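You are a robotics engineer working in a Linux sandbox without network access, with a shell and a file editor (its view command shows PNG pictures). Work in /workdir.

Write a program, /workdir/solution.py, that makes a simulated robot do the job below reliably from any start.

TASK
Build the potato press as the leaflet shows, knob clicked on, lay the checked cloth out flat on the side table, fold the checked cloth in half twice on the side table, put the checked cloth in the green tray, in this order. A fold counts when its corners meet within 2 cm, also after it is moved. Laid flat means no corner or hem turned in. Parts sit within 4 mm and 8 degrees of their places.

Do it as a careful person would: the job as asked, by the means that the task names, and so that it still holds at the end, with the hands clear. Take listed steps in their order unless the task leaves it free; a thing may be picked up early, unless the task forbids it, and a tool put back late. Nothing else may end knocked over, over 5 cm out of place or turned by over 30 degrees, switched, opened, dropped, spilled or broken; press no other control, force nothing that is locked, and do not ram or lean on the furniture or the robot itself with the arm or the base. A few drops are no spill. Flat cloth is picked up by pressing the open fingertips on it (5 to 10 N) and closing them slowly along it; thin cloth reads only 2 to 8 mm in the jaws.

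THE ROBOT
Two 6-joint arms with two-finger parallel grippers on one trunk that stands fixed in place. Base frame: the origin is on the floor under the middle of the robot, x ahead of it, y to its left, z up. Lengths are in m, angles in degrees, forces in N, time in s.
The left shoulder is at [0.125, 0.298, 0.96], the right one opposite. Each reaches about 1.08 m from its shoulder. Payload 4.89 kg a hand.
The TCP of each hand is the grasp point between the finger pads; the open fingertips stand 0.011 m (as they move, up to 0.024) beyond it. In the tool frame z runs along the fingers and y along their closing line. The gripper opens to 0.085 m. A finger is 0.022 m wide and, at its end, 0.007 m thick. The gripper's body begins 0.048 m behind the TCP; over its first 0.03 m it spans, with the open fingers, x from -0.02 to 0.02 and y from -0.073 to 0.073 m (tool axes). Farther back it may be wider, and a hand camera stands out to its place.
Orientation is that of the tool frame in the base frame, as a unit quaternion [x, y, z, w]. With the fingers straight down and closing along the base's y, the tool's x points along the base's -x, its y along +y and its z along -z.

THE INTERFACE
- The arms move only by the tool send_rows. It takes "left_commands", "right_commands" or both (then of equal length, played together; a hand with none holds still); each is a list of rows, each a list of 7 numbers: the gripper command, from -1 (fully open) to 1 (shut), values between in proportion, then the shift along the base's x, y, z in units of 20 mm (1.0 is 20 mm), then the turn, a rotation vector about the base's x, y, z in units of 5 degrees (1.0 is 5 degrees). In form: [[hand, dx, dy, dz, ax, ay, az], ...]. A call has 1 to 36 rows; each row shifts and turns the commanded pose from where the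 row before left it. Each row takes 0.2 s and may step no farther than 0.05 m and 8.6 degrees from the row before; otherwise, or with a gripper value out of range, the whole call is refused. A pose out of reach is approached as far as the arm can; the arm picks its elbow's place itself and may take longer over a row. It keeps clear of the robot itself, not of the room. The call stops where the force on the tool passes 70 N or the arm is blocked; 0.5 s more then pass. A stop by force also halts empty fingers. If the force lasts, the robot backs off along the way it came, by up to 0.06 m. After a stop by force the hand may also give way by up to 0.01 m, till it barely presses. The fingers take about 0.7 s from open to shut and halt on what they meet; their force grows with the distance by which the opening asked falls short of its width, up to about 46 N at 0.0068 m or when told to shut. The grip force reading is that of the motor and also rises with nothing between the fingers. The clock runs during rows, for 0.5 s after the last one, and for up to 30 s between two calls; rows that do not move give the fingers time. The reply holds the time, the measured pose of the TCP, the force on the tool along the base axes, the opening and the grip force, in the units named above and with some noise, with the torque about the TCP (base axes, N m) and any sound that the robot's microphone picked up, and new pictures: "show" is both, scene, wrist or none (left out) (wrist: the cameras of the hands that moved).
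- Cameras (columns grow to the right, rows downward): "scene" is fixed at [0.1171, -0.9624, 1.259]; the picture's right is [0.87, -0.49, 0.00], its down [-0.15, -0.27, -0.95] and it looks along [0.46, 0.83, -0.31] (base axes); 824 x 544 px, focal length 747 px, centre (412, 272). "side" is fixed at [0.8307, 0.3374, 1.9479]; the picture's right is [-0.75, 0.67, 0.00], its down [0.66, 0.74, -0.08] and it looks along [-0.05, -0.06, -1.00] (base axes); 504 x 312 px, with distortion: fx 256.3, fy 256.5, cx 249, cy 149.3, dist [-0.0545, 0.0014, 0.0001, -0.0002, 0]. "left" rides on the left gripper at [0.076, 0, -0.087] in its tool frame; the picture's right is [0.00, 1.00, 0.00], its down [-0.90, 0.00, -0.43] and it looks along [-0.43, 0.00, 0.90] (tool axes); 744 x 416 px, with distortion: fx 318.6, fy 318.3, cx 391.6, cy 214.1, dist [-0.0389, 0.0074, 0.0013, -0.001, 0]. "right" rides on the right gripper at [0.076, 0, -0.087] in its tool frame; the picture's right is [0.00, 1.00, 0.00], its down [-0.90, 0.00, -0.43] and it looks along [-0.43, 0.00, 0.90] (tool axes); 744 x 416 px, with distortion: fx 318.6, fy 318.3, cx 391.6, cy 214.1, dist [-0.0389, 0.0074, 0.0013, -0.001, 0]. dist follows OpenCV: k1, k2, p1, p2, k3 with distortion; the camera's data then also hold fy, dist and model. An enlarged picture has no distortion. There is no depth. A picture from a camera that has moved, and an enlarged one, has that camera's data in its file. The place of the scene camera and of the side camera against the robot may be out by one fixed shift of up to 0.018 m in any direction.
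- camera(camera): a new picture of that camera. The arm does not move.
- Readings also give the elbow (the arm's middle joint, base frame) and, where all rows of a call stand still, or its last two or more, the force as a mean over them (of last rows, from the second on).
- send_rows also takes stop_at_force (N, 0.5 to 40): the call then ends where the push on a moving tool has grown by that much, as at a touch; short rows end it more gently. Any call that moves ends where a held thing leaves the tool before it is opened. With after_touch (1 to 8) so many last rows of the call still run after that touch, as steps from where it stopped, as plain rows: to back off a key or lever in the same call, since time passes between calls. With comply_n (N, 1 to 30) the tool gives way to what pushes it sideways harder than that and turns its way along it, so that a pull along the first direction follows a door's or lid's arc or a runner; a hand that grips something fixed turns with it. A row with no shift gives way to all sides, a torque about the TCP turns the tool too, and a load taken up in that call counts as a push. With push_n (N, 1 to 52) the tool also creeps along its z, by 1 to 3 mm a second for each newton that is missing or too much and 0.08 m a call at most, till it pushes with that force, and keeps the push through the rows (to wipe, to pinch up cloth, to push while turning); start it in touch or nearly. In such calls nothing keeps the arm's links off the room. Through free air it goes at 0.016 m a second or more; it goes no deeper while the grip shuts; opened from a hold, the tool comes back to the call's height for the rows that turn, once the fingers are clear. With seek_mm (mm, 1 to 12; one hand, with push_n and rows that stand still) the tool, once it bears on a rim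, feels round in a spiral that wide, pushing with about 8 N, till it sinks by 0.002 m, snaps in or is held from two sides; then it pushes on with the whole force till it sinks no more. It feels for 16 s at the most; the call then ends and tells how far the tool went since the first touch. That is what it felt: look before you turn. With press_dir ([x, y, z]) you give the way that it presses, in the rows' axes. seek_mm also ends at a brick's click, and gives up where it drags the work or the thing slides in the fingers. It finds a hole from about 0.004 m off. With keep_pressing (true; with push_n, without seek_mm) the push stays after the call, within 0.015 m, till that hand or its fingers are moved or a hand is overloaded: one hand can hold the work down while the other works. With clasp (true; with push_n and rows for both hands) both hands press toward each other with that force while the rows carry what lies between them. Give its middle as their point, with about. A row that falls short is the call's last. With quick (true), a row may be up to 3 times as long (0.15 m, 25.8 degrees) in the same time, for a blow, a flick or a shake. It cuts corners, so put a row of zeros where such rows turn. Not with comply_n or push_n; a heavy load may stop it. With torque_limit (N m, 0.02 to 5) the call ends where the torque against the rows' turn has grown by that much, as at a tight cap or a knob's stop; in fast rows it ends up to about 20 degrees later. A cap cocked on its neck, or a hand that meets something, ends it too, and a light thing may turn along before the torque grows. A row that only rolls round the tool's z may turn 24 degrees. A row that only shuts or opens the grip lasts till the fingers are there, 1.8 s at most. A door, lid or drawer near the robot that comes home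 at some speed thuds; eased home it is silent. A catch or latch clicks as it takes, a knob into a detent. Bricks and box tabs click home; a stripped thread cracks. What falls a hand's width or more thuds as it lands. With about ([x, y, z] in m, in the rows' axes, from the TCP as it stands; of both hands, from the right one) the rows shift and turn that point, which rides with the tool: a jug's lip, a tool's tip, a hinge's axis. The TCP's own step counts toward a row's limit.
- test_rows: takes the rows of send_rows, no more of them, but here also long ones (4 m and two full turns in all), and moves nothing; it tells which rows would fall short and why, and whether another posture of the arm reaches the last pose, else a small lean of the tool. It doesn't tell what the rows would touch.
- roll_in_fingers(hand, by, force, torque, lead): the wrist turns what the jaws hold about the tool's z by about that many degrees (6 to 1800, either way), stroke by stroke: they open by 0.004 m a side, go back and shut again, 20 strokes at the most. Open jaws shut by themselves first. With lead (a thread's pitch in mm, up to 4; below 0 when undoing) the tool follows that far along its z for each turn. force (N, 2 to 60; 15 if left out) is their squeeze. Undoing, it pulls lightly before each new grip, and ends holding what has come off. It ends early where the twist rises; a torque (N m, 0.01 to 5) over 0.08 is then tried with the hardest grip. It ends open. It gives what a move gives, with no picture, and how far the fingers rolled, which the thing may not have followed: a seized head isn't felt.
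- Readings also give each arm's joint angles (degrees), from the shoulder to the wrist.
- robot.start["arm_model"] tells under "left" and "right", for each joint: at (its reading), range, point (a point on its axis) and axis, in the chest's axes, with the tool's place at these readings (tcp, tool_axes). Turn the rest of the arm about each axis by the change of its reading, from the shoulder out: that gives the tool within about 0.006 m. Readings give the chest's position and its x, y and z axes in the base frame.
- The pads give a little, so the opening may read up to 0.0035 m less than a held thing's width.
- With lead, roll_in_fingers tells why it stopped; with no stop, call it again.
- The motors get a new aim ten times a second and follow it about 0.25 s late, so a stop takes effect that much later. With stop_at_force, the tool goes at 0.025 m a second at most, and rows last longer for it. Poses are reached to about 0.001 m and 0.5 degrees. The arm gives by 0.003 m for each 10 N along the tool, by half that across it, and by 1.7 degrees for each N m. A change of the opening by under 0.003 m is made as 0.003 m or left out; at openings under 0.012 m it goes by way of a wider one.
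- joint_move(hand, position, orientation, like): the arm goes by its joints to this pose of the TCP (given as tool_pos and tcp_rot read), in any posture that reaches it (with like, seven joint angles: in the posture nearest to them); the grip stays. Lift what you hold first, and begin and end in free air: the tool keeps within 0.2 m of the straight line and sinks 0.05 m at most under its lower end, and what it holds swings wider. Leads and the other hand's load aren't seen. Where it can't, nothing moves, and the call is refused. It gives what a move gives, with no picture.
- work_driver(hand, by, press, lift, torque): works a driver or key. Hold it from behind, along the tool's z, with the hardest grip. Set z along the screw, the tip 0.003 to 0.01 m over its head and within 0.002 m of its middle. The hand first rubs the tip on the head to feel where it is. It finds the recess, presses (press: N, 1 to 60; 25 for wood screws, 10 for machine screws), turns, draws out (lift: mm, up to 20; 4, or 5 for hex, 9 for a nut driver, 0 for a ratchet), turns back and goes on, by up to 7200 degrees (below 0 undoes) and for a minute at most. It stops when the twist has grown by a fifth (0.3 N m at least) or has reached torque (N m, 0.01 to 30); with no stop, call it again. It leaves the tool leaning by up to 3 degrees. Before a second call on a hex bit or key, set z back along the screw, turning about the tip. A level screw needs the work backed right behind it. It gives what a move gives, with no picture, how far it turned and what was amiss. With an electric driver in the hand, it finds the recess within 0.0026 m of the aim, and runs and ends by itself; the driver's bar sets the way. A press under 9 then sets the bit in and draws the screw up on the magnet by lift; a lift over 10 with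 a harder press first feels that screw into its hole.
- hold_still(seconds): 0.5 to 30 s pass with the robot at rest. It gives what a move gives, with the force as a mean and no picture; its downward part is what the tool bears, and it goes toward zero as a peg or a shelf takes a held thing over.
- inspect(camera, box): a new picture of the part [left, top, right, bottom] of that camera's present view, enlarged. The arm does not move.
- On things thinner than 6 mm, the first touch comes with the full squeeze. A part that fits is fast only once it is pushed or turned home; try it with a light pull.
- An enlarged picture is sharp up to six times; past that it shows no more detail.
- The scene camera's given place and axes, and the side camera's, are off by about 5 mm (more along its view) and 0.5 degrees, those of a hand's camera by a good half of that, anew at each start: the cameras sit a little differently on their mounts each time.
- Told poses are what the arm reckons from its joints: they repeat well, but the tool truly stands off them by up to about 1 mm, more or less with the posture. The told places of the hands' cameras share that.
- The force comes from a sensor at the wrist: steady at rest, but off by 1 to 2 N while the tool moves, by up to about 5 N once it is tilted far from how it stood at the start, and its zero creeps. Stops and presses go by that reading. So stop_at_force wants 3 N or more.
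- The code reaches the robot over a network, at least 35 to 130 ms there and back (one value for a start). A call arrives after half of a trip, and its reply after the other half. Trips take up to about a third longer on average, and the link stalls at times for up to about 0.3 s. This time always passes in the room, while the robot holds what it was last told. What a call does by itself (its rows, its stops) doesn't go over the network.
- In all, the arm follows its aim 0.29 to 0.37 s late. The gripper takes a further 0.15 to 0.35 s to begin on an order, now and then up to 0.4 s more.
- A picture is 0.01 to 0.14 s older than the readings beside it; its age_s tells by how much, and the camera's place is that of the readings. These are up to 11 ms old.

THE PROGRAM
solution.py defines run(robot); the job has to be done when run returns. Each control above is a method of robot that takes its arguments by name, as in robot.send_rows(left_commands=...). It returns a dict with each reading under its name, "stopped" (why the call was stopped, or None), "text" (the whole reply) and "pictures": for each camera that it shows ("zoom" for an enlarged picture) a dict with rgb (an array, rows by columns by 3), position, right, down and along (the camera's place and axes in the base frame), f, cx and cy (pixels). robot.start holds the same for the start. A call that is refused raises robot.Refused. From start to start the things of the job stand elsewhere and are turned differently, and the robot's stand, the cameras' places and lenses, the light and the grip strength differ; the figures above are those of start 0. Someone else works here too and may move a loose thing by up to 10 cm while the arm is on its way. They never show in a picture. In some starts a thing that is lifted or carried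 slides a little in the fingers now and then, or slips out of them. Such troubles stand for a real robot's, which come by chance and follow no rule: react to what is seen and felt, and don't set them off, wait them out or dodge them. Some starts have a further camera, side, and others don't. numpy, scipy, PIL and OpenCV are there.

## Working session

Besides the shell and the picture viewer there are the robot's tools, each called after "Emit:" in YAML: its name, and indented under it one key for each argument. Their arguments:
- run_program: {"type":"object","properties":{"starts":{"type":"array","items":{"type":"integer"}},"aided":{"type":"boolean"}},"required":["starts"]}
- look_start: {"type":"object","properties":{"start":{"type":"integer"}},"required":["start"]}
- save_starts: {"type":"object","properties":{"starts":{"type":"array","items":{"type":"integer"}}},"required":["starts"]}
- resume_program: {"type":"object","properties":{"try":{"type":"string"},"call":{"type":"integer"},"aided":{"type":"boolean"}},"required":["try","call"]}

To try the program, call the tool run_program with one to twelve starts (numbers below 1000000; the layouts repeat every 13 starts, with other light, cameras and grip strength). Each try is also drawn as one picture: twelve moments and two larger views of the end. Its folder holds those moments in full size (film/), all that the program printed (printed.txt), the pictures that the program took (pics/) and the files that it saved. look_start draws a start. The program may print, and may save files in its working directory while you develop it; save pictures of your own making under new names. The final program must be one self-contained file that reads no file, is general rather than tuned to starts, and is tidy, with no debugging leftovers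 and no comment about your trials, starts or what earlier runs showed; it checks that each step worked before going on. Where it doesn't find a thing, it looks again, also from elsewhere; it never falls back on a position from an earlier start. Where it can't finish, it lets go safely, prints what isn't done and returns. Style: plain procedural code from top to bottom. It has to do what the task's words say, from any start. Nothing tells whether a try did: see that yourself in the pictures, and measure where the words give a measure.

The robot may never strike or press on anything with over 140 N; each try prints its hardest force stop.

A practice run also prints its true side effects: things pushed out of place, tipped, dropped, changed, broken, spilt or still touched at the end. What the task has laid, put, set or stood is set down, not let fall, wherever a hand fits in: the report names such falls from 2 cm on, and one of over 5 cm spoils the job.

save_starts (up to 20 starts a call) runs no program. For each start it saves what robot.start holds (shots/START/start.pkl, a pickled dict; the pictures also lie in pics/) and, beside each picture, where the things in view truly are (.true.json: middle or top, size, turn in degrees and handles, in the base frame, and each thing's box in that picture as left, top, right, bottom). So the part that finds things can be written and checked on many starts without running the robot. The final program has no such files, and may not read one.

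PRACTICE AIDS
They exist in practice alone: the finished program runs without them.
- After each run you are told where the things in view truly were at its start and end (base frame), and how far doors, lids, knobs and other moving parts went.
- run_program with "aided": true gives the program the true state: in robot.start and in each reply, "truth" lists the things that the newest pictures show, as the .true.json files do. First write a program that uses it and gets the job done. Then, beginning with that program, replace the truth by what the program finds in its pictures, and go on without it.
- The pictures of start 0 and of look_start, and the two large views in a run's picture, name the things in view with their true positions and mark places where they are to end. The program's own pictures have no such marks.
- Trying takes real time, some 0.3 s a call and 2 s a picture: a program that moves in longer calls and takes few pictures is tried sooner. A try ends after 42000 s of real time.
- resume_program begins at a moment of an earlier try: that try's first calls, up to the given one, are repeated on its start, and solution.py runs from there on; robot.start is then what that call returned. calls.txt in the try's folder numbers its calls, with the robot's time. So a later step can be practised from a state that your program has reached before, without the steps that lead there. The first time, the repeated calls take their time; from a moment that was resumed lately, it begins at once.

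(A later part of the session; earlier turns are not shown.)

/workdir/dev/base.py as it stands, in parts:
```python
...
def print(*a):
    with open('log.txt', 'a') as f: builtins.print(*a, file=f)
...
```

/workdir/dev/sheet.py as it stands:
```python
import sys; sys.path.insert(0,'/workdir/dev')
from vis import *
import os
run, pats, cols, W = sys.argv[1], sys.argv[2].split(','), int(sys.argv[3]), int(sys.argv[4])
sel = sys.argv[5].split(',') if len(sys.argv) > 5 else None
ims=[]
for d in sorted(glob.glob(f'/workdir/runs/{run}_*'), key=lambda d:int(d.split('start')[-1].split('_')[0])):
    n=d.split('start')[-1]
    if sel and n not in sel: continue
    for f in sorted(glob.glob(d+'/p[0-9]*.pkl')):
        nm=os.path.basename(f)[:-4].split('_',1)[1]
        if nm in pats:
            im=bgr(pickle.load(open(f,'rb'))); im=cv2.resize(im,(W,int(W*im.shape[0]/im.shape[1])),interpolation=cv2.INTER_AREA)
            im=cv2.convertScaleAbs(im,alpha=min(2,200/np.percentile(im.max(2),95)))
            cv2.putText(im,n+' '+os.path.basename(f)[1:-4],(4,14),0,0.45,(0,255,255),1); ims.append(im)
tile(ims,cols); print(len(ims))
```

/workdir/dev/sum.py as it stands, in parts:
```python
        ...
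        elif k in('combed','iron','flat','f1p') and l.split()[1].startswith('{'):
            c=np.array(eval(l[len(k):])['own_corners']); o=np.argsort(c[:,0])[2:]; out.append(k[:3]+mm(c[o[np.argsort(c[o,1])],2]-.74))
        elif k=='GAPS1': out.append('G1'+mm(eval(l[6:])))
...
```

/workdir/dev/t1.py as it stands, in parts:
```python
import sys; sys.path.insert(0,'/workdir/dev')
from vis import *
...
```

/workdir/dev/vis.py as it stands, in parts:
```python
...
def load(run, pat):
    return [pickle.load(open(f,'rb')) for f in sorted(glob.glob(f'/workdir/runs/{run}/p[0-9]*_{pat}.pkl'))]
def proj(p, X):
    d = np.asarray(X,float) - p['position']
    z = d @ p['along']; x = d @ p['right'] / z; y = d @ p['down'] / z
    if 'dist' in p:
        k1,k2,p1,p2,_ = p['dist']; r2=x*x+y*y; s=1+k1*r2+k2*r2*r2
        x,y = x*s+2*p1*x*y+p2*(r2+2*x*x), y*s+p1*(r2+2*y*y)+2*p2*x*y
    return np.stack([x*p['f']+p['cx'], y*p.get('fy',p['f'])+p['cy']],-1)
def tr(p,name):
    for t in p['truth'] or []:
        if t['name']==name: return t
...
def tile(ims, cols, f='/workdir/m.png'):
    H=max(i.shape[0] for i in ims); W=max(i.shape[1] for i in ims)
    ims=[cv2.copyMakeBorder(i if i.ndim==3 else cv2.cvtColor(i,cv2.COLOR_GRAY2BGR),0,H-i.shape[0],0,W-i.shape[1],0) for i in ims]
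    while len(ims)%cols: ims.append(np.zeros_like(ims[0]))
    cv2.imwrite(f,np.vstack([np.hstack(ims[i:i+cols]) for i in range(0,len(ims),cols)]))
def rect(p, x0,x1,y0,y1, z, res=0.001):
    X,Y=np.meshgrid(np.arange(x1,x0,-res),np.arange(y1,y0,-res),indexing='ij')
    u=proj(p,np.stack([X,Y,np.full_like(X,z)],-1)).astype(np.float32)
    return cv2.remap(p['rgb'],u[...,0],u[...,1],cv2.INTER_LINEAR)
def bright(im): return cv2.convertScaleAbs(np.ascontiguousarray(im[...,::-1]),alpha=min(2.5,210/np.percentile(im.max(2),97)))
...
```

Emit:
run_program:
  starts: [1,2,3,4,5,6,7,8,9,10,11,12]
  aided: true

```text
start 1: the program ran to its end; ended at 12 s after 8 calls; force stops 0; side effects: none; picture: runs/012_start1/film.png
truly, at the start (base frame, m): press beaker middle [0.867, 0.509, 0.777], turned 35.0 degrees; press sieve middle [0.884, 0.685, 0.775], turned -173.0 degrees; press plunger middle [0.764, 0.662, 0.789], turned 48.0 degrees; guide lid middle [0.738, 0.516, 0.751], turned -85.0 degrees; press knob middle [0.851, 0.386, 0.755], turned 57.0 degrees; checked cloth middle [0.905, 0.208, 0.76], its own corners [[0.807, 0.223, 0.75], [0.872, 0.165, 0.741], [0.994, 0.139, 0.741], [0.984, 0.364, 0.747]], 32% lying open; cloth tray top [0.868, -0.178, 0.744], turned -65.0 degrees; green tray middle [0.868, -0.178, 0.752], turned -65.0 degrees
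truly, at the end (base frame, m): press beaker middle [0.867, 0.509, 0.777], turned 35.0 degrees; press sieve middle [0.884, 0.685, 0.775], turned -173.0 degrees; press plunger middle [0.764, 0.662, 0.789], turned 48.0 degrees; guide lid middle [0.738, 0.516, 0.751], turned -85.0 degrees; press knob middle [0.851, 0.386, 0.755], turned 57.0 degrees; checked cloth middle [0.905, 0.208, 0.76], its own corners [[0.807, 0.223, 0.75], [0.872, 0.165, 0.741], [0.994, 0.139, 0.741], [0.984, 0.364, 0.747]], 32% lying open; cloth tray top [0.868, -0.178, 0.744], turned -65.0 degrees

start 2: the program ran to its end; ended at 12 s after 8 calls; force stops 0; side effects: none; picture: runs/012_start2/film.png
truly, at the start (base frame, m): press beaker middle [0.781, 0.367, 0.777], turned -83.0 degrees; press sieve middle [0.876, 0.505, 0.775], turned -29.0 degrees; press plunger middle [0.739, 0.72, 0.789], turned -128.0 degrees; guide lid middle [0.718, 0.555, 0.751], turned -119.0 degrees; press knob middle [0.642, 0.39, 0.755], turned -62.0 degrees; checked cloth middle [0.922, 0.186, 0.76], its own corners [[0.837, 0.208, 0.761], [0.894, 0.136, 0.741], [1.01, 0.121, 0.741], [0.974, 0.35, 0.741]], 29% lying open; side table top [0.895, 0.2, 0.74], turned -90.0 degrees; cloth tray top [0.865, -0.165, 0.744], turned -71.0 degrees; green tray middle [0.865, -0.165, 0.752], turned -71.0 degrees
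truly, at the end (base frame, m): press beaker middle [0.781, 0.367, 0.777], turned -83.0 degrees; press sieve middle [0.876, 0.505, 0.775], turned -29.0 degrees; press plunger middle [0.739, 0.72, 0.789], turned -128.0 degrees; guide lid middle [0.718, 0.555, 0.751], turned -119.0 degrees; press knob middle [0.642, 0.39, 0.755], turned -62.0 degrees; checked cloth middle [0.922, 0.186, 0.76], its own corners [[0.837, 0.208, 0.761], [0.894, 0.136, 0.741], [1.01, 0.121, 0.741], [0.974, 0.35, 0.741]], 29% lying open; side table top [0.895, 0.2, 0.74], turned -90.0 degrees; cloth tray top [0.865, -0.165, 0.744], turned -71.0 degrees

start 3: the program ran to its end; ended at 14 s after 8 calls; force stops 0; side effects: none; picture: runs/012_start3/film.png
truly, at the start (base frame, m): press beaker middle [0.817, 0.53, 0.777], turned 169.0 degrees; press sieve middle [0.876, 0.699, 0.775], turned 37.0 degrees; press plunger middle [0.726, 0.694, 0.789], turned 96.0 degrees; guide lid middle [0.646, 0.539, 0.751], turned -51.0 degrees; press knob middle [0.812, 0.414, 0.755], turned -63.0 degrees; checked cloth middle [0.887, 0.206, 0.762], its own corners [[0.796, 0.22, 0.749], [0.854, 0.148, 0.741], [0.96, 0.128, 0.741], [0.965, 0.355, 0.762]], 29% lying open; cloth tray top [0.848, -0.153, 0.744], turned -117.0 degrees; green tray middle [0.848, -0.153, 0.752], turned -117.0 degrees
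truly, at the end (base frame, m): press beaker middle [0.817, 0.53, 0.777], turned 169.0 degrees; press sieve middle [0.876, 0.699, 0.775], turned 37.0 degrees; press plunger middle [0.726, 0.694, 0.789], turned 96.0 degrees; guide lid middle [0.646, 0.539, 0.751], turned -51.0 degrees; press knob middle [0.812, 0.414, 0.755], turned -63.0 degrees; checked cloth middle [0.887, 0.206, 0.762], its own corners [[0.796, 0.22, 0.749], [0.854, 0.148, 0.741], [0.96, 0.128, 0.741], [0.965, 0.355, 0.762]], 29% lying open; side table top [0.895, 0.2, 0.74], turned -90.0 degrees; cloth tray top [0.848, -0.153, 0.744], turned -117.0 degrees

start 4: the program ran to its end; ended at 12 s after 8 calls; force stops 0; side effects: none; picture: runs/012_start4/film.png
truly, at the start (base frame, m): press beaker middle [0.765, 0.409, 0.777], turned 36.0 degrees; press sieve middle [0.895, 0.638, 0.775], turned -49.0 degrees; press plunger middle [0.773, 0.607, 0.789], turned 89.0 degrees; guide lid middle [0.663, 0.624, 0.751], turned -162.0 degrees; press knob middle [0.652, 0.451, 0.755], turned 24.0 degrees; checked cloth middle [0.819, 0.182, 0.76], its own corners [[0.744, 0.226, 0.741], [0.78, 0.135, 0.741], [0.916, 0.113, 0.741], [0.9, 0.333, 0.741]], 31% lying open; side table top [0.895, 0.2, 0.74], turned -90.0 degrees; cloth tray top [0.889, -0.061, 0.744], turned -97.0 degrees; door lever middle [0.489, 0.972, 1.021], turned to -0.0 degrees (shut 0.0, open 40.0); green tray middle [0.889, -0.061, 0.752], turned -97.0 degrees
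truly, at the end (base frame, m): press beaker middle [0.765, 0.409, 0.777], turned 36.0 degrees; press sieve middle [0.895, 0.638, 0.775], turned -49.0 degrees; press plunger middle [0.773, 0.607, 0.789], turned 89.0 degrees; guide lid middle [0.663, 0.624, 0.751], turned -162.0 degrees; press knob middle [0.652, 0.451, 0.755], turned 24.0 degrees; checked cloth middle [0.819, 0.182, 0.76], its own corners [[0.744, 0.226, 0.741], [0.78, 0.135, 0.741], [0.916, 0.113, 0.741], [0.9, 0.333, 0.741]], 31% lying open; side table top [0.895, 0.2, 0.74], turned -90.0 degrees; cloth tray top [0.889, -0.061, 0.744], turned -97.0 degrees; green tray middle [0.889, -0.061, 0.752], turned -97.0 degrees
truly, parts that move: door lever turns from 0 (shut) to 40 (open) degrees: -0 at the start, -0 to -0 on the way, -0 at the end

start 5: the program ran to its end; ended at 10 s after 8 calls; force stops 0; side effects: none; picture: runs/012_start5/film.png
truly, at the start (base frame, m): press beaker middle [0.765, 0.416, 0.777], turned -2.0 degrees; press sieve middle [0.872, 0.634, 0.775], turned -108.0 degrees; press plunger middle [0.683, 0.685, 0.789], turned -19.0 degrees; guide lid middle [0.737, 0.556, 0.751], turned -87.0 degrees; press knob middle [0.665, 0.354, 0.755], turned -13.0 degrees; checked cloth middle [0.857, 0.148, 0.759], its own corners [[0.764, 0.157, 0.75], [0.812, 0.087, 0.741], [0.938, 0.07, 0.741], [0.903, 0.309, 0.741]], 28% lying open; side table top [0.895, 0.2, 0.74], turned -90.0 degrees; cloth tray top [0.894, -0.114, 0.744], turned -99.0 degrees
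truly, at the end (base frame, m): press beaker middle [0.765, 0.416, 0.777], turned -2.0 degrees; press sieve middle [0.872, 0.634, 0.775], turned -108.0 degrees; press plunger middle [0.683, 0.685, 0.789], turned -19.0 degrees; guide lid middle [0.737, 0.556, 0.751], turned -87.0 degrees; press knob middle [0.665, 0.354, 0.755], turned -13.0 degrees; checked cloth middle [0.857, 0.148, 0.759], its own corners [[0.764, 0.157, 0.75], [0.812, 0.087, 0.741], [0.938, 0.07, 0.741], [0.903, 0.309, 0.741]], 28% lying open; side table top [0.895, 0.2, 0.74], turned -90.0 degrees; cloth tray top [0.894, -0.114, 0.744], turned -99.0 degrees; green tray middle [0.894, -0.114, 0.752], turned -99.0 degrees

start 6: the program ran to its end; ended at 12 s after 8 calls; force stops 0; side effects: none; picture: runs/012_start6/film.png
truly, at the start (base frame, m): press beaker middle [0.797, 0.457, 0.777], turned -80.0 degrees; press sieve middle [0.877, 0.641, 0.775], turned -85.0 degrees; press plunger middle [0.697, 0.701, 0.789], turned 137.0 degrees; guide lid middle [0.657, 0.551, 0.751], turned -46.0 degrees; press knob middle [0.67, 0.332, 0.755], turned -8.0 degrees; checked cloth middle [0.827, 0.215, 0.76], its own corners [[0.733, 0.242, 0.746], [0.798, 0.165, 0.741], [0.935, 0.163, 0.741], [0.826, 0.347, 0.741]], 27% lying open; side table top [0.895, 0.25, 0.74], turned -90.0 degrees; cloth tray top [0.792, -0.116, 0.744], turned -65.0 degrees
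truly, at the end (base frame, m): press beaker middle [0.797, 0.457, 0.777], turned -80.0 degrees; press sieve middle [0.877, 0.641, 0.775], turned -85.0 degrees; press plunger middle [0.697, 0.701, 0.789], turned 137.0 degrees; guide lid middle [0.657, 0.551, 0.751], turned -46.0 degrees; press knob middle [0.67, 0.332, 0.755], turned -8.0 degrees; checked cloth middle [0.827, 0.215, 0.76], its own corners [[0.733, 0.242, 0.746], [0.798, 0.165, 0.741], [0.935, 0.163, 0.741], [0.826, 0.347, 0.741]], 27% lying open; side table top [0.895, 0.25, 0.74], turned -90.0 degrees; cloth tray top [0.792, -0.116, 0.744], turned -65.0 degrees

start 7: the program ran to its end; ended at 12 s after 8 calls; force stops 0; side effects: none; picture: runs/012_start7/film.png
truly, at the start (base frame, m): press beaker middle [0.867, 0.447, 0.777], turned -80.0 degrees; press sieve middle [0.904, 0.587, 0.775], turned -84.0 degrees; press plunger middle [0.79, 0.657, 0.789], turned -11.0 degrees; guide lid middle [0.74, 0.393, 0.751], turned 11.0 degrees; press knob middle [0.657, 0.511, 0.755], turned 64.0 degrees; checked cloth middle [0.847, 0.15, 0.765], its own corners [[0.778, 0.184, 0.741], [0.834, 0.091, 0.741], [0.926, 0.085, 0.741], [0.846, 0.266, 0.764]], 18% lying open; cloth tray top [0.826, -0.07, 0.744], turned -104.0 degrees; green tray middle [0.826, -0.07, 0.752], turned -104.0 degrees
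truly, at the end (base frame, m): press beaker middle [0.867, 0.447, 0.777], turned -80.0 degrees; press sieve middle [0.904, 0.587, 0.775], turned -84.0 degrees; press plunger middle [0.79, 0.657, 0.789], turned -11.0 degrees; guide lid middle [0.74, 0.393, 0.751], turned 11.0 degrees; press knob middle [0.657, 0.511, 0.755], turned 64.0 degrees; checked cloth middle [0.847, 0.15, 0.765], its own corners [[0.778, 0.184, 0.741], [0.834, 0.091, 0.741], [0.926, 0.085, 0.741], [0.846, 0.266, 0.764]], 18% lying open; cloth tray top [0.826, -0.07, 0.744], turned -104.0 degrees; green tray middle [0.826, -0.07, 0.752], turned -104.0 degrees

start 8: the program ran to its end; ended at 11 s after 8 calls; force stops 0; side effects: none; picture: runs/012_start8/film.png
truly, at the start (base frame, m): press beaker middle [0.9, 0.45, 0.777], turned -45.0 degrees; press sieve middle [0.899, 0.63, 0.775], turned -164.0 degrees; press plunger middle [0.696, 0.642, 0.789], turned 173.0 degrees; guide lid middle [0.69, 0.422, 0.751], turned 70.0 degrees; press knob middle [0.789, 0.468, 0.755], turned 10.0 degrees; checked cloth middle [0.862, 0.168, 0.761], its own corners [[0.777, 0.213, 0.752], [0.827, 0.123, 0.741], [0.923, 0.07, 0.741], [0.964, 0.298, 0.741]], 30% lying open; side table top [0.895, 0.2, 0.74], turned -90.0 degrees; cloth tray top [0.858, -0.165, 0.744], turned -116.0 degrees; door lever middle [0.489, 0.972, 1.021], turned to -0.0 degrees (shut 0.0, open 40.0)
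truly, at the end (base frame, m): press beaker middle [0.9, 0.45, 0.777], turned -45.0 degrees; press sieve middle [0.899, 0.63, 0.775], turned -164.0 degrees; press plunger middle [0.696, 0.642, 0.789], turned 173.0 degrees; guide lid middle [0.69, 0.422, 0.751], turned 70.0 degrees; press knob middle [0.789, 0.468, 0.755], turned 10.0 degrees; checked cloth middle [0.862, 0.168, 0.761], its own corners [[0.777, 0.213, 0.752], [0.827, 0.123, 0.741], [0.923, 0.07, 0.741], [0.964, 0.298, 0.741]], 30% lying open; side table top [0.895, 0.2, 0.74], turned -90.0 degrees; cloth tray top [0.858, -0.165, 0.744], turned -116.0 degrees
truly, parts that move: door lever turns from 0 (shut) to 40 (open) degrees: -0 at the start, -0 to -0 on the way, -0 at the end

start 9: the program ran to its end; ended at 10 s after 8 calls; force stops 0; side effects: none; picture: runs/012_start9/film.png
truly, at the start (base frame, m): press beaker middle [0.878, 0.494, 0.777], turned -58.0 degrees; press sieve middle [0.882, 0.663, 0.775], turned -1.0 degrees; press plunger middle [0.745, 0.585, 0.789], turned -90.0 degrees; guide lid middle [0.708, 0.346, 0.751], turned 179.0 degrees; press knob middle [0.666, 0.676, 0.755], turned -113.0 degrees; checked cloth middle [0.828, 0.141, 0.762], its own corners [[0.738, 0.175, 0.748], [0.795, 0.091, 0.741], [0.908, 0.054, 0.741], [0.908, 0.291, 0.741]], 31% lying open; side table top [0.895, 0.2, 0.74], turned -90.0 degrees; cloth tray top [0.839, -0.081, 0.744], turned -94.0 degrees; green tray middle [0.839, -0.081, 0.752], turned -94.0 degrees
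truly, at the end (base frame, m): press beaker middle [0.878, 0.494, 0.777], turned -58.0 degrees; press sieve middle [0.882, 0.663, 0.775], turned -1.0 degrees; press plunger middle [0.745, 0.585, 0.789], turned -90.0 degrees; guide lid middle [0.708, 0.346, 0.751], turned 179.0 degrees; press knob middle [0.666, 0.676, 0.755], turned -113.0 degrees; checked cloth middle [0.828, 0.141, 0.762], its own corners [[0.738, 0.175, 0.748], [0.795, 0.091, 0.741], [0.908, 0.054, 0.741], [0.908, 0.291, 0.741]], 31% lying open; side table top [0.895, 0.2, 0.74], turned -90.0 degrees; cloth tray top [0.839, -0.081, 0.744], turned -94.0 degrees; green tray middle [0.839, -0.081, 0.752], turned -94.0 degrees

start 10: the program ran to its end; ended at 11 s after 8 calls; force stops 0; side effects: none; picture: runs/012_start10/film.png
truly, at the start (base frame, m): press beaker middle [0.886, 0.443, 0.777], turned -88.0 degrees; press sieve middle [0.908, 0.598, 0.775], turned -135.0 degrees; press plunger middle [0.776, 0.543, 0.789], turned -99.0 degrees; guide lid middle [0.714, 0.41, 0.751], turned -15.0 degrees; press knob middle [0.66, 0.645, 0.755], turned -79.0 degrees; checked cloth middle [0.907, 0.173, 0.76], its own corners [[0.812, 0.186, 0.741], [0.896, 0.115, 0.741], [1.013, 0.124, 0.741], [0.911, 0.348, 0.741]], 35% lying open; side table top [0.895, 0.2, 0.74], turned -90.0 degrees; cloth tray top [0.891, -0.086, 0.744], turned -99.0 degrees
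truly, at the end (base frame, m): press beaker middle [0.886, 0.443, 0.777], turned -88.0 degrees; press sieve middle [0.908, 0.598, 0.775], turned -135.0 degrees; press plunger middle [0.776, 0.543, 0.789], turned -99.0 degrees; guide lid middle [0.714, 0.41, 0.751], turned -15.0 degrees; press knob middle [0.66, 0.645, 0.755], turned -79.0 degrees; checked cloth middle [0.907, 0.173, 0.76], its own corners [[0.812, 0.186, 0.741], [0.896, 0.115, 0.741], [1.013, 0.124, 0.741], [0.911, 0.348, 0.741]], 35% lying open; side table top [0.895, 0.2, 0.74], turned -90.0 degrees; cloth tray top [0.891, -0.086, 0.744], turned -99.0 degrees; green tray middle [0.891, -0.086, 0.752], turned -99.0 degrees

start 11: the program ran to its end; ended at 11 s after 8 calls; force stops 0; side effects: none; picture: runs/012_start11/film.png
truly, at the start (base frame, m): press beaker middle [0.678, 0.304, 0.777], turned 115.0 degrees; press sieve middle [0.895, 0.58, 0.775], turned 109.0 degrees; press plunger middle [0.684, 0.686, 0.789], turned -166.0 degrees; guide lid middle [0.745, 0.504, 0.751], turned -92.0 degrees; press knob middle [0.765, 0.403, 0.755], turned -91.0 degrees; checked cloth middle [0.868, 0.136, 0.762], its own corners [[0.776, 0.176, 0.741], [0.844, 0.078, 0.741], [0.947, 0.069, 0.741], [0.884, 0.293, 0.741]], 30% lying open; side table top [0.895, 0.2, 0.74], turned -90.0 degrees; cloth tray top [0.838, -0.102, 0.744], turned -120.0 degrees; green tray middle [0.838, -0.102, 0.752], turned -120.0 degrees
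truly, at the end (base frame, m): press beaker middle [0.678, 0.304, 0.777], turned 115.0 degrees; press sieve middle [0.895, 0.58, 0.775], turned 109.0 degrees; press plunger middle [0.684, 0.686, 0.789], turned -166.0 degrees; guide lid middle [0.745, 0.504, 0.751], turned -92.0 degrees; press knob middle [0.765, 0.403, 0.755], turned -91.0 degrees; checked cloth middle [0.868, 0.136, 0.762], its own corners [[0.776, 0.176, 0.741], [0.844, 0.078, 0.741], [0.947, 0.069, 0.741], [0.884, 0.293, 0.741]], 30% lying open; side table top [0.895, 0.2, 0.74], turned -90.0 degrees; cloth tray top [0.838, -0.102, 0.744], turned -120.0 degrees; green tray middle [0.838, -0.102, 0.752], turned -120.0 degrees

start 12: the program ran to its end; ended at 10 s after 8 calls; force stops 0; side effects: none; picture: runs/012_start12/film.png
truly, at the start (base frame, m): press beaker middle [0.874, 0.477, 0.777], turned -55.0 degrees; press sieve middle [0.862, 0.625, 0.775], turned -125.0 degrees; press plunger middle [0.718, 0.646, 0.789], turned -44.0 degrees; guide lid middle [0.717, 0.504, 0.751], turned -90.0 degrees; press knob middle [0.673, 0.352, 0.755], turned 111.0 degrees; checked cloth middle [0.818, 0.135, 0.766], its own corners [[0.751, 0.177, 0.748], [0.785, 0.082, 0.741], [0.913, 0.059, 0.744], [0.792, 0.207, 0.78]], 19% lying open; side table top [0.895, 0.2, 0.74], turned -90.0 degrees; cloth tray top [0.925, -0.111, 0.744], turned -69.0 degrees
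truly, at the end (base frame, m): press beaker middle [0.874, 0.477, 0.777], turned -55.0 degrees; press sieve middle [0.862, 0.625, 0.775], turned -125.0 degrees; press plunger middle [0.718, 0.646, 0.789], turned -44.0 degrees; guide lid middle [0.717, 0.504, 0.751], turned -90.0 degrees; press knob middle [0.673, 0.352, 0.755], turned 111.0 degrees; checked cloth middle [0.818, 0.135, 0.766], its own corners [[0.751, 0.177, 0.748], [0.785, 0.082, 0.741], [0.913, 0.059, 0.744], [0.792, 0.207, 0.78]], 19% lying open; side table top [0.895, 0.2, 0.74], turned -90.0 degrees; cloth tray top [0.925, -0.111, 0.744], turned -69.0 degrees
```

```bash
cd /workdir; cat > dev/t2.py <<'E'
import sys; sys.path.insert(0,'/workdir/dev')
from vis import *
ims=[]
for n in range(13):
    p=load(f'012_start{n}','cr1')[0] if n else load('004_start0','cloth')[0]
    T=tr(p,'checked cloth'); c=np.array(T['own_corners']); m=np.array(T['centre'])
    im=bright(rect(p,m[0]-.15,m[0]+.16,m[1]-.14,m[1]+.19,0.745,0.0007))
    for i,q in enumerate(c):
        o=np.array(p['position']); q=o+(q-o)*(0.745-o[2])/(q[2]-o[2])
        u=(int((m[1]+.19-q[1])/.0007),int((m[0]+.16-q[0])/.0007)); cv2.circle(im,u,3,(0,0,255),1); cv2.putText(im,str(i),(u[0]+4,u[1]),0,.5,(0,0,255),1)
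    cv2.putText(im,str(n),(4,16),0,.6,(0,255,255),2); ims.append(cv2.resize(im,None,fx=.82,fy=.82,interpolation=cv2.INTER_AREA))
tile(ims,5)
E
python dev/t2.py
```

```text
(no output)
```

View /workdir/m.png

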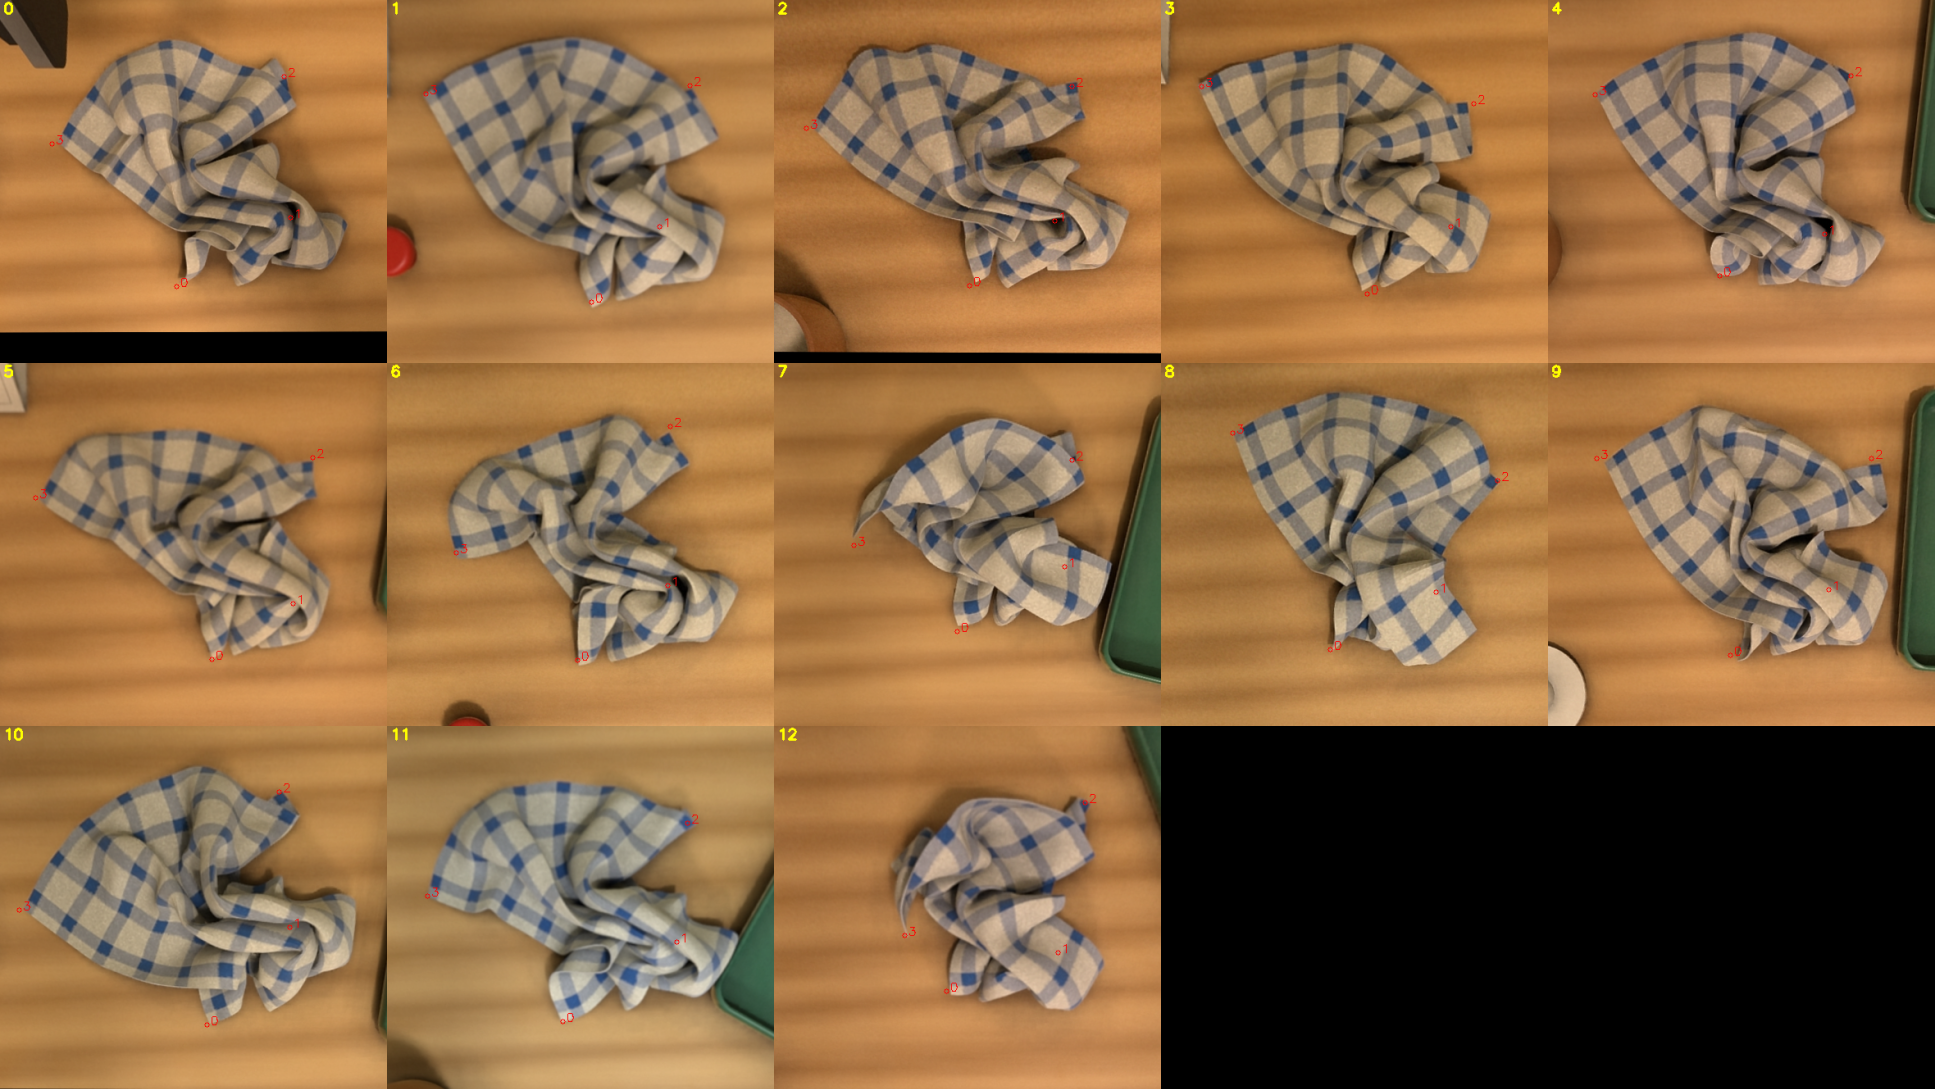

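```bash
cd /workdir; ls runs/009_start2/*.pkl | xargs -n1 basename | tr '\n' ' '; python dev/sheet.py 009 sieveA,sieveD,sieveE,plungerA,plungerD,plungerE,lidA,lidD,lidE,knobA,knobD,knobE,knobF,knobJ,end 4 480 2
```

```text
p001_over.pkl p002_cal.pkl p003_cal.pkl p004_cal.pkl p005_cal.pkl p006_tmp.pkl p007_sieveA.pkl p008_sieveB.pkl p009_sieveC.pkl p010_sieveD.pkl p011_sieveE.pkl p012_sieveF.pkl p013_sieveG.pkl p014_sieveH.pkl p015_sieveJ.pkl p016_tmp.pkl p017_plungerA.pkl p018_plungerB.pkl p019_plungerC.pkl p020_plungerD.pkl p021_plungerE.pkl p022_plungerF.pkl p023_plungerG.pkl p024_plungerJ.pkl p025_tmp.pkl p026_lidA.pkl p027_lidB.pkl p028_lidC.pkl p029_lidD.pkl p030_lidE.pkl p031_lidF.pkl p032_lidG.pkl p033_lidJ.pkl p034_tmp.pkl p035_knobA.pkl p036_knobB.pkl p037_knobC.pkl p038_knobD.pkl p039_knobE.pkl p040_knobF.pkl p041_knobG.pkl p042_knobH.pkl p043_knobI.pkl p044_knobJ.pkl p045_end.pkl p046_end.pkl 16
```

View /workdir/m.png

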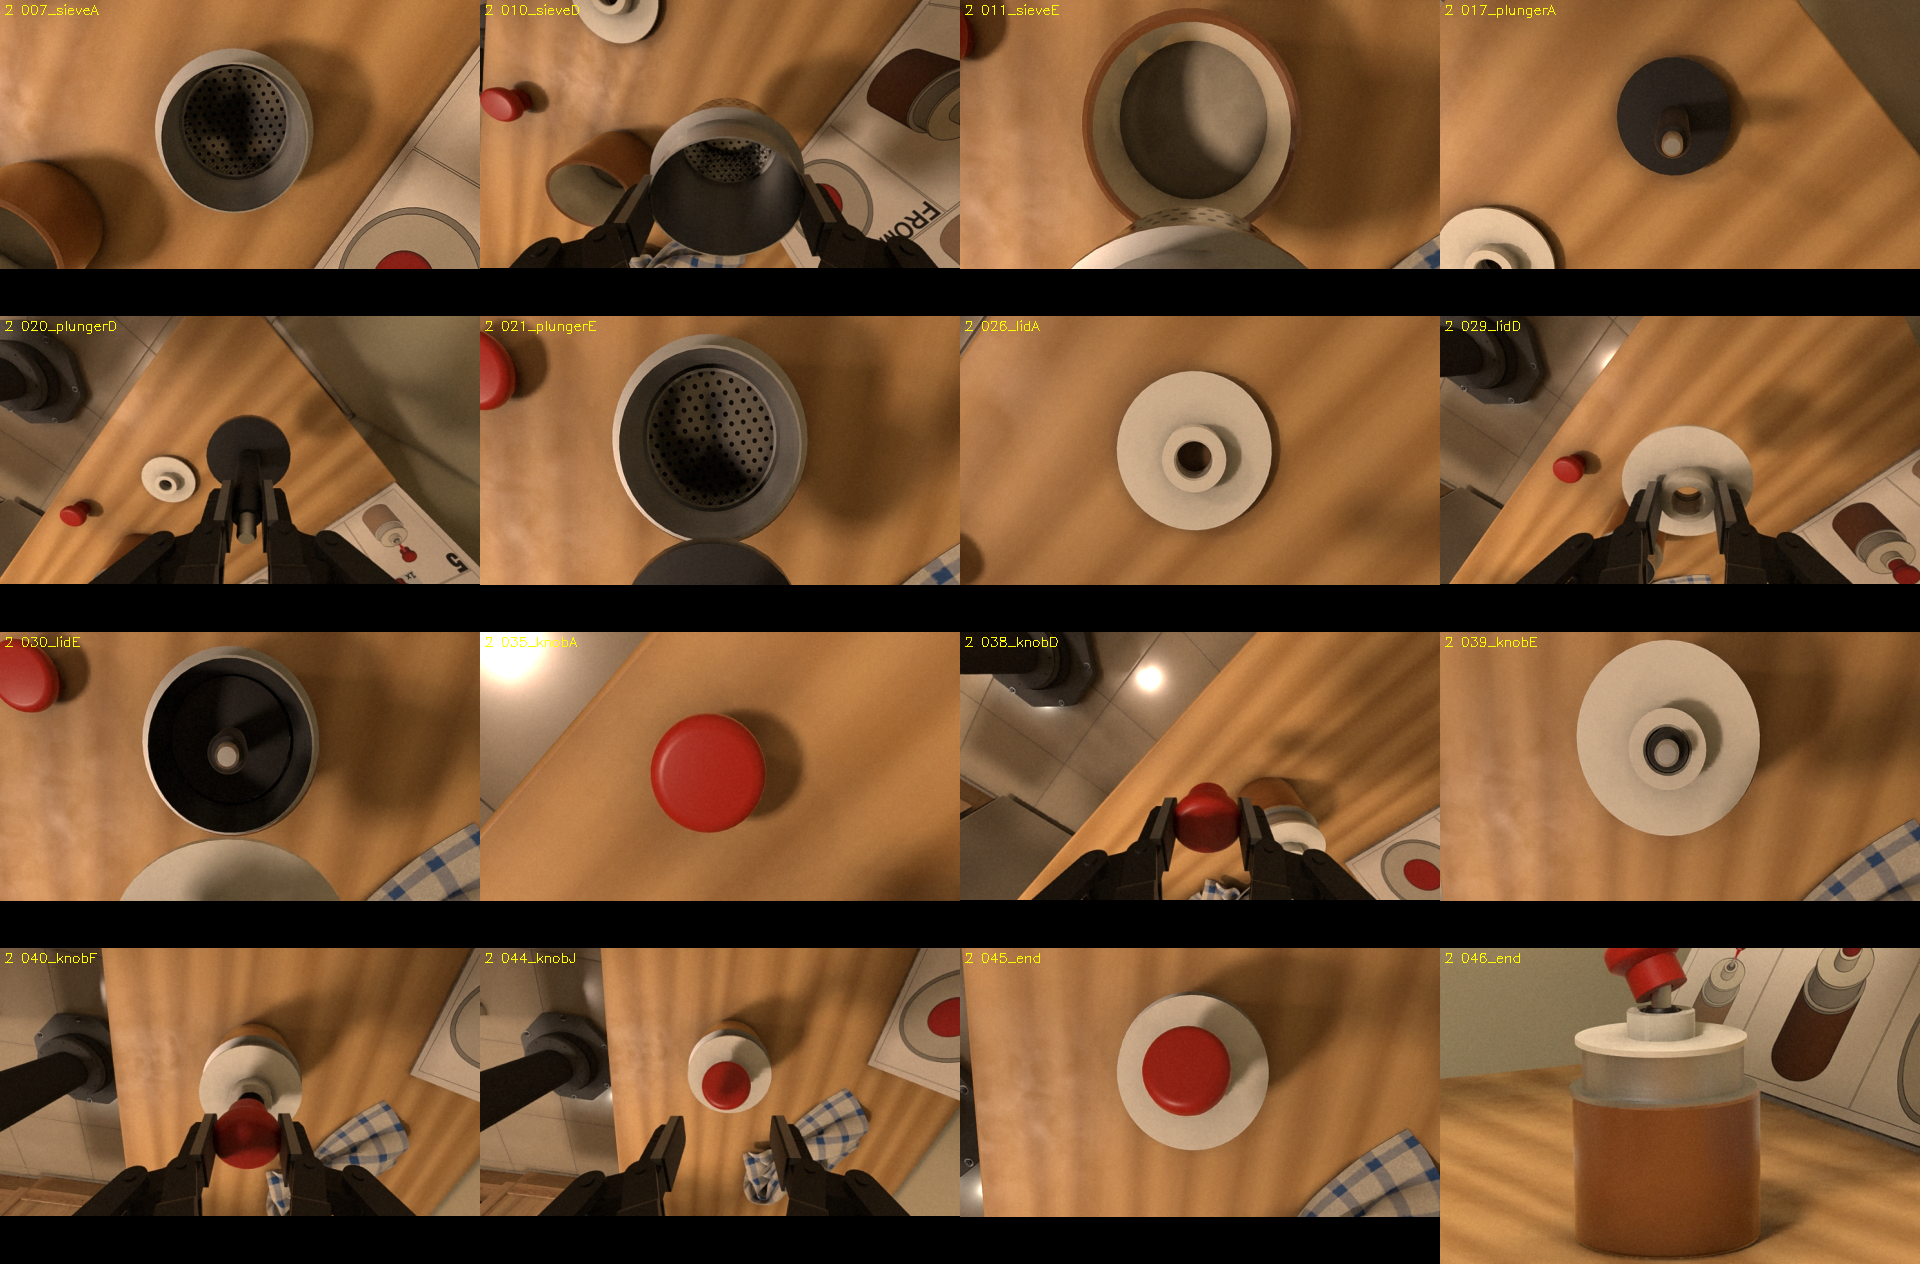

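```bash
cd /workdir; grep -H "LOST\|MOVED" runs/009_*/log.txt | cut -c1-150; for d in $(grep -l LOST runs/009_*/log.txt); do grep -A0 "gripped\|^lost" $d | tail -2 | cut -c1-420; done
cat > dev/t3.py <<'E'
import sys; sys.path.insert(0,'/workdir/dev')
from vis import *
ims=[]
for n in (2,4,7,9,11,12):
    p=load(f'012_start{n}','over')[0]
    im=rect(p,0.57,1.05,0.2,0.84,0.77,0.001)
    b=cv2.GaussianBlur(im.astype(np.float32),(0,0),1)+2
    f=np.log(b[...,2]/b[...,0]); g=np.log(b[...,1]/b[...,0]); fw=np.median(f[100:440]); gw=np.median(g[100:440]); vw=np.median(b[100:440,:,1])
    o=np.array(p['position']); out=[]
    for nm,z,r0,r1 in (('press beaker',.815,0,.04),('press beaker',.815,.044,.046),('press sieve',.8,0,.04),('press plunger',.75,.015,.03),('guide lid',.746,.022,.04),('press knob',.77,0,.015)):
        c=np.array(tr(p,nm)['centre'][:2]); s=(o[2]-.77)/(o[2]-z); c=o[:2]+(c-o[:2])*s
        X,Y=np.meshgrid(np.arange(1.05,.57,-.001),np.arange(.84,.2,-.001),indexing='ij'); R=np.hypot(X-c[0],Y-c[1])/s; k=(R>=r0)&(R<r1)
        out.append(nm[6:9]+str([round(float(np.median(x[k])),2) for x in (f-fw,g-gw,b[...,1]/vw)]).replace(' ',''))
    print(n,round(fw,2),round(gw,2),round(vw),*out)
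    ims.append(bright(im)); ims.append(np.clip(np.stack([(f-fw)*150+100,(g-gw)*200+128,b[...,1]/vw*110],-1),0,255).astype(np.uint8))
tile([cv2.resize(i,None,fx=.75,fy=.75,interpolation=cv2.INTER_AREA) for i in ims],4)
E
python dev/t3.py
```

```text
runs/009_start11/log.txt:LOST plunger
runs/009_start21/log.txt:MOVED at B sieve [0.899 0.63 ] [0.844 0.652]
runs/009_start4/log.txt:LOST plunger
runs/009_start7/log.txt:MOVED at B plunger [0.79  0.657] [0.837 0.623]
--
lost t 49.0 [0.7304 0.5203 1.1498] F [ 1.  -0.2  0.3] w 0.0853 0.2 [('beaker', [0.679, 0.306, 0.777], 0), ('sieve', [0.68, 0.308, 0.805], 0), ('plunger', [0.643, 0.648, 0.789], 0), ('lid', [0.745, 0.504, 0.751], 0), ('knob', [0.765, 0.403, 0.755], 0)]
--
lost t 51.5 [0.73   0.5211 1.1503] F [-0.3 -0.3 -0.2] w 0.0851 0.0 [('beaker', [0.765, 0.409, 0.777], 0), ('sieve', [0.866, 0.605, 0.775], 0), ('plunger', [0.744, 0.588, 0.789], 0), ('lid', [0.663, 0.624, 0.751], 0), ('knob', [0.652, 0.451, 0.755], 0)]
2 -1.0 -0.4 98 bea[0.3,0.15,0.74] bea[-0.03,-0.05,0.81] sie[0.55,0.21,0.68] plu[0.5,0.16,0.28] lid[0.62,0.23,1.64] kno[-0.39,-0.7,0.52]
4 -0.96 -0.39 85 bea[0.32,0.15,0.75] bea[-0.04,-0.06,0.83] sie[0.61,0.22,0.67] plu[0.55,0.19,0.29] lid[0.62,0.23,1.56] kno[-0.52,-0.83,0.46]
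7 -0.93 -0.35 91 bea[0.41,0.17,0.78] bea[-0.11,-0.08,0.7] sie[0.59,0.22,0.65] plu[0.54,0.19,0.28] lid[0.63,0.24,1.53] kno[-0.74,-0.97,0.41]
9 -0.97 -0.38 89 bea[0.49,0.19,0.98] bea[-0.05,-0.05,0.57] sie[0.63,0.23,0.64] plu[0.55,0.19,0.3] lid[0.63,0.23,1.64] kno[-0.98,-1.08,0.33]
11 -0.7 -0.24 108 bea[0.32,0.15,0.77] bea[0.04,-0.02,0.87] sie[0.61,0.24,0.61] plu[0.62,0.23,0.31] lid[0.6,0.23,1.66] kno[-0.8,-0.98,0.35]
12 -0.91 -0.37 84 bea[0.49,0.19,0.94] bea[0.1,-0.03,0.7] sie[0.6,0.23,0.62] plu[0.57,0.2,0.29] lid[0.64,0.24,1.66] kno[-0.62,-0.9,0.4]
```

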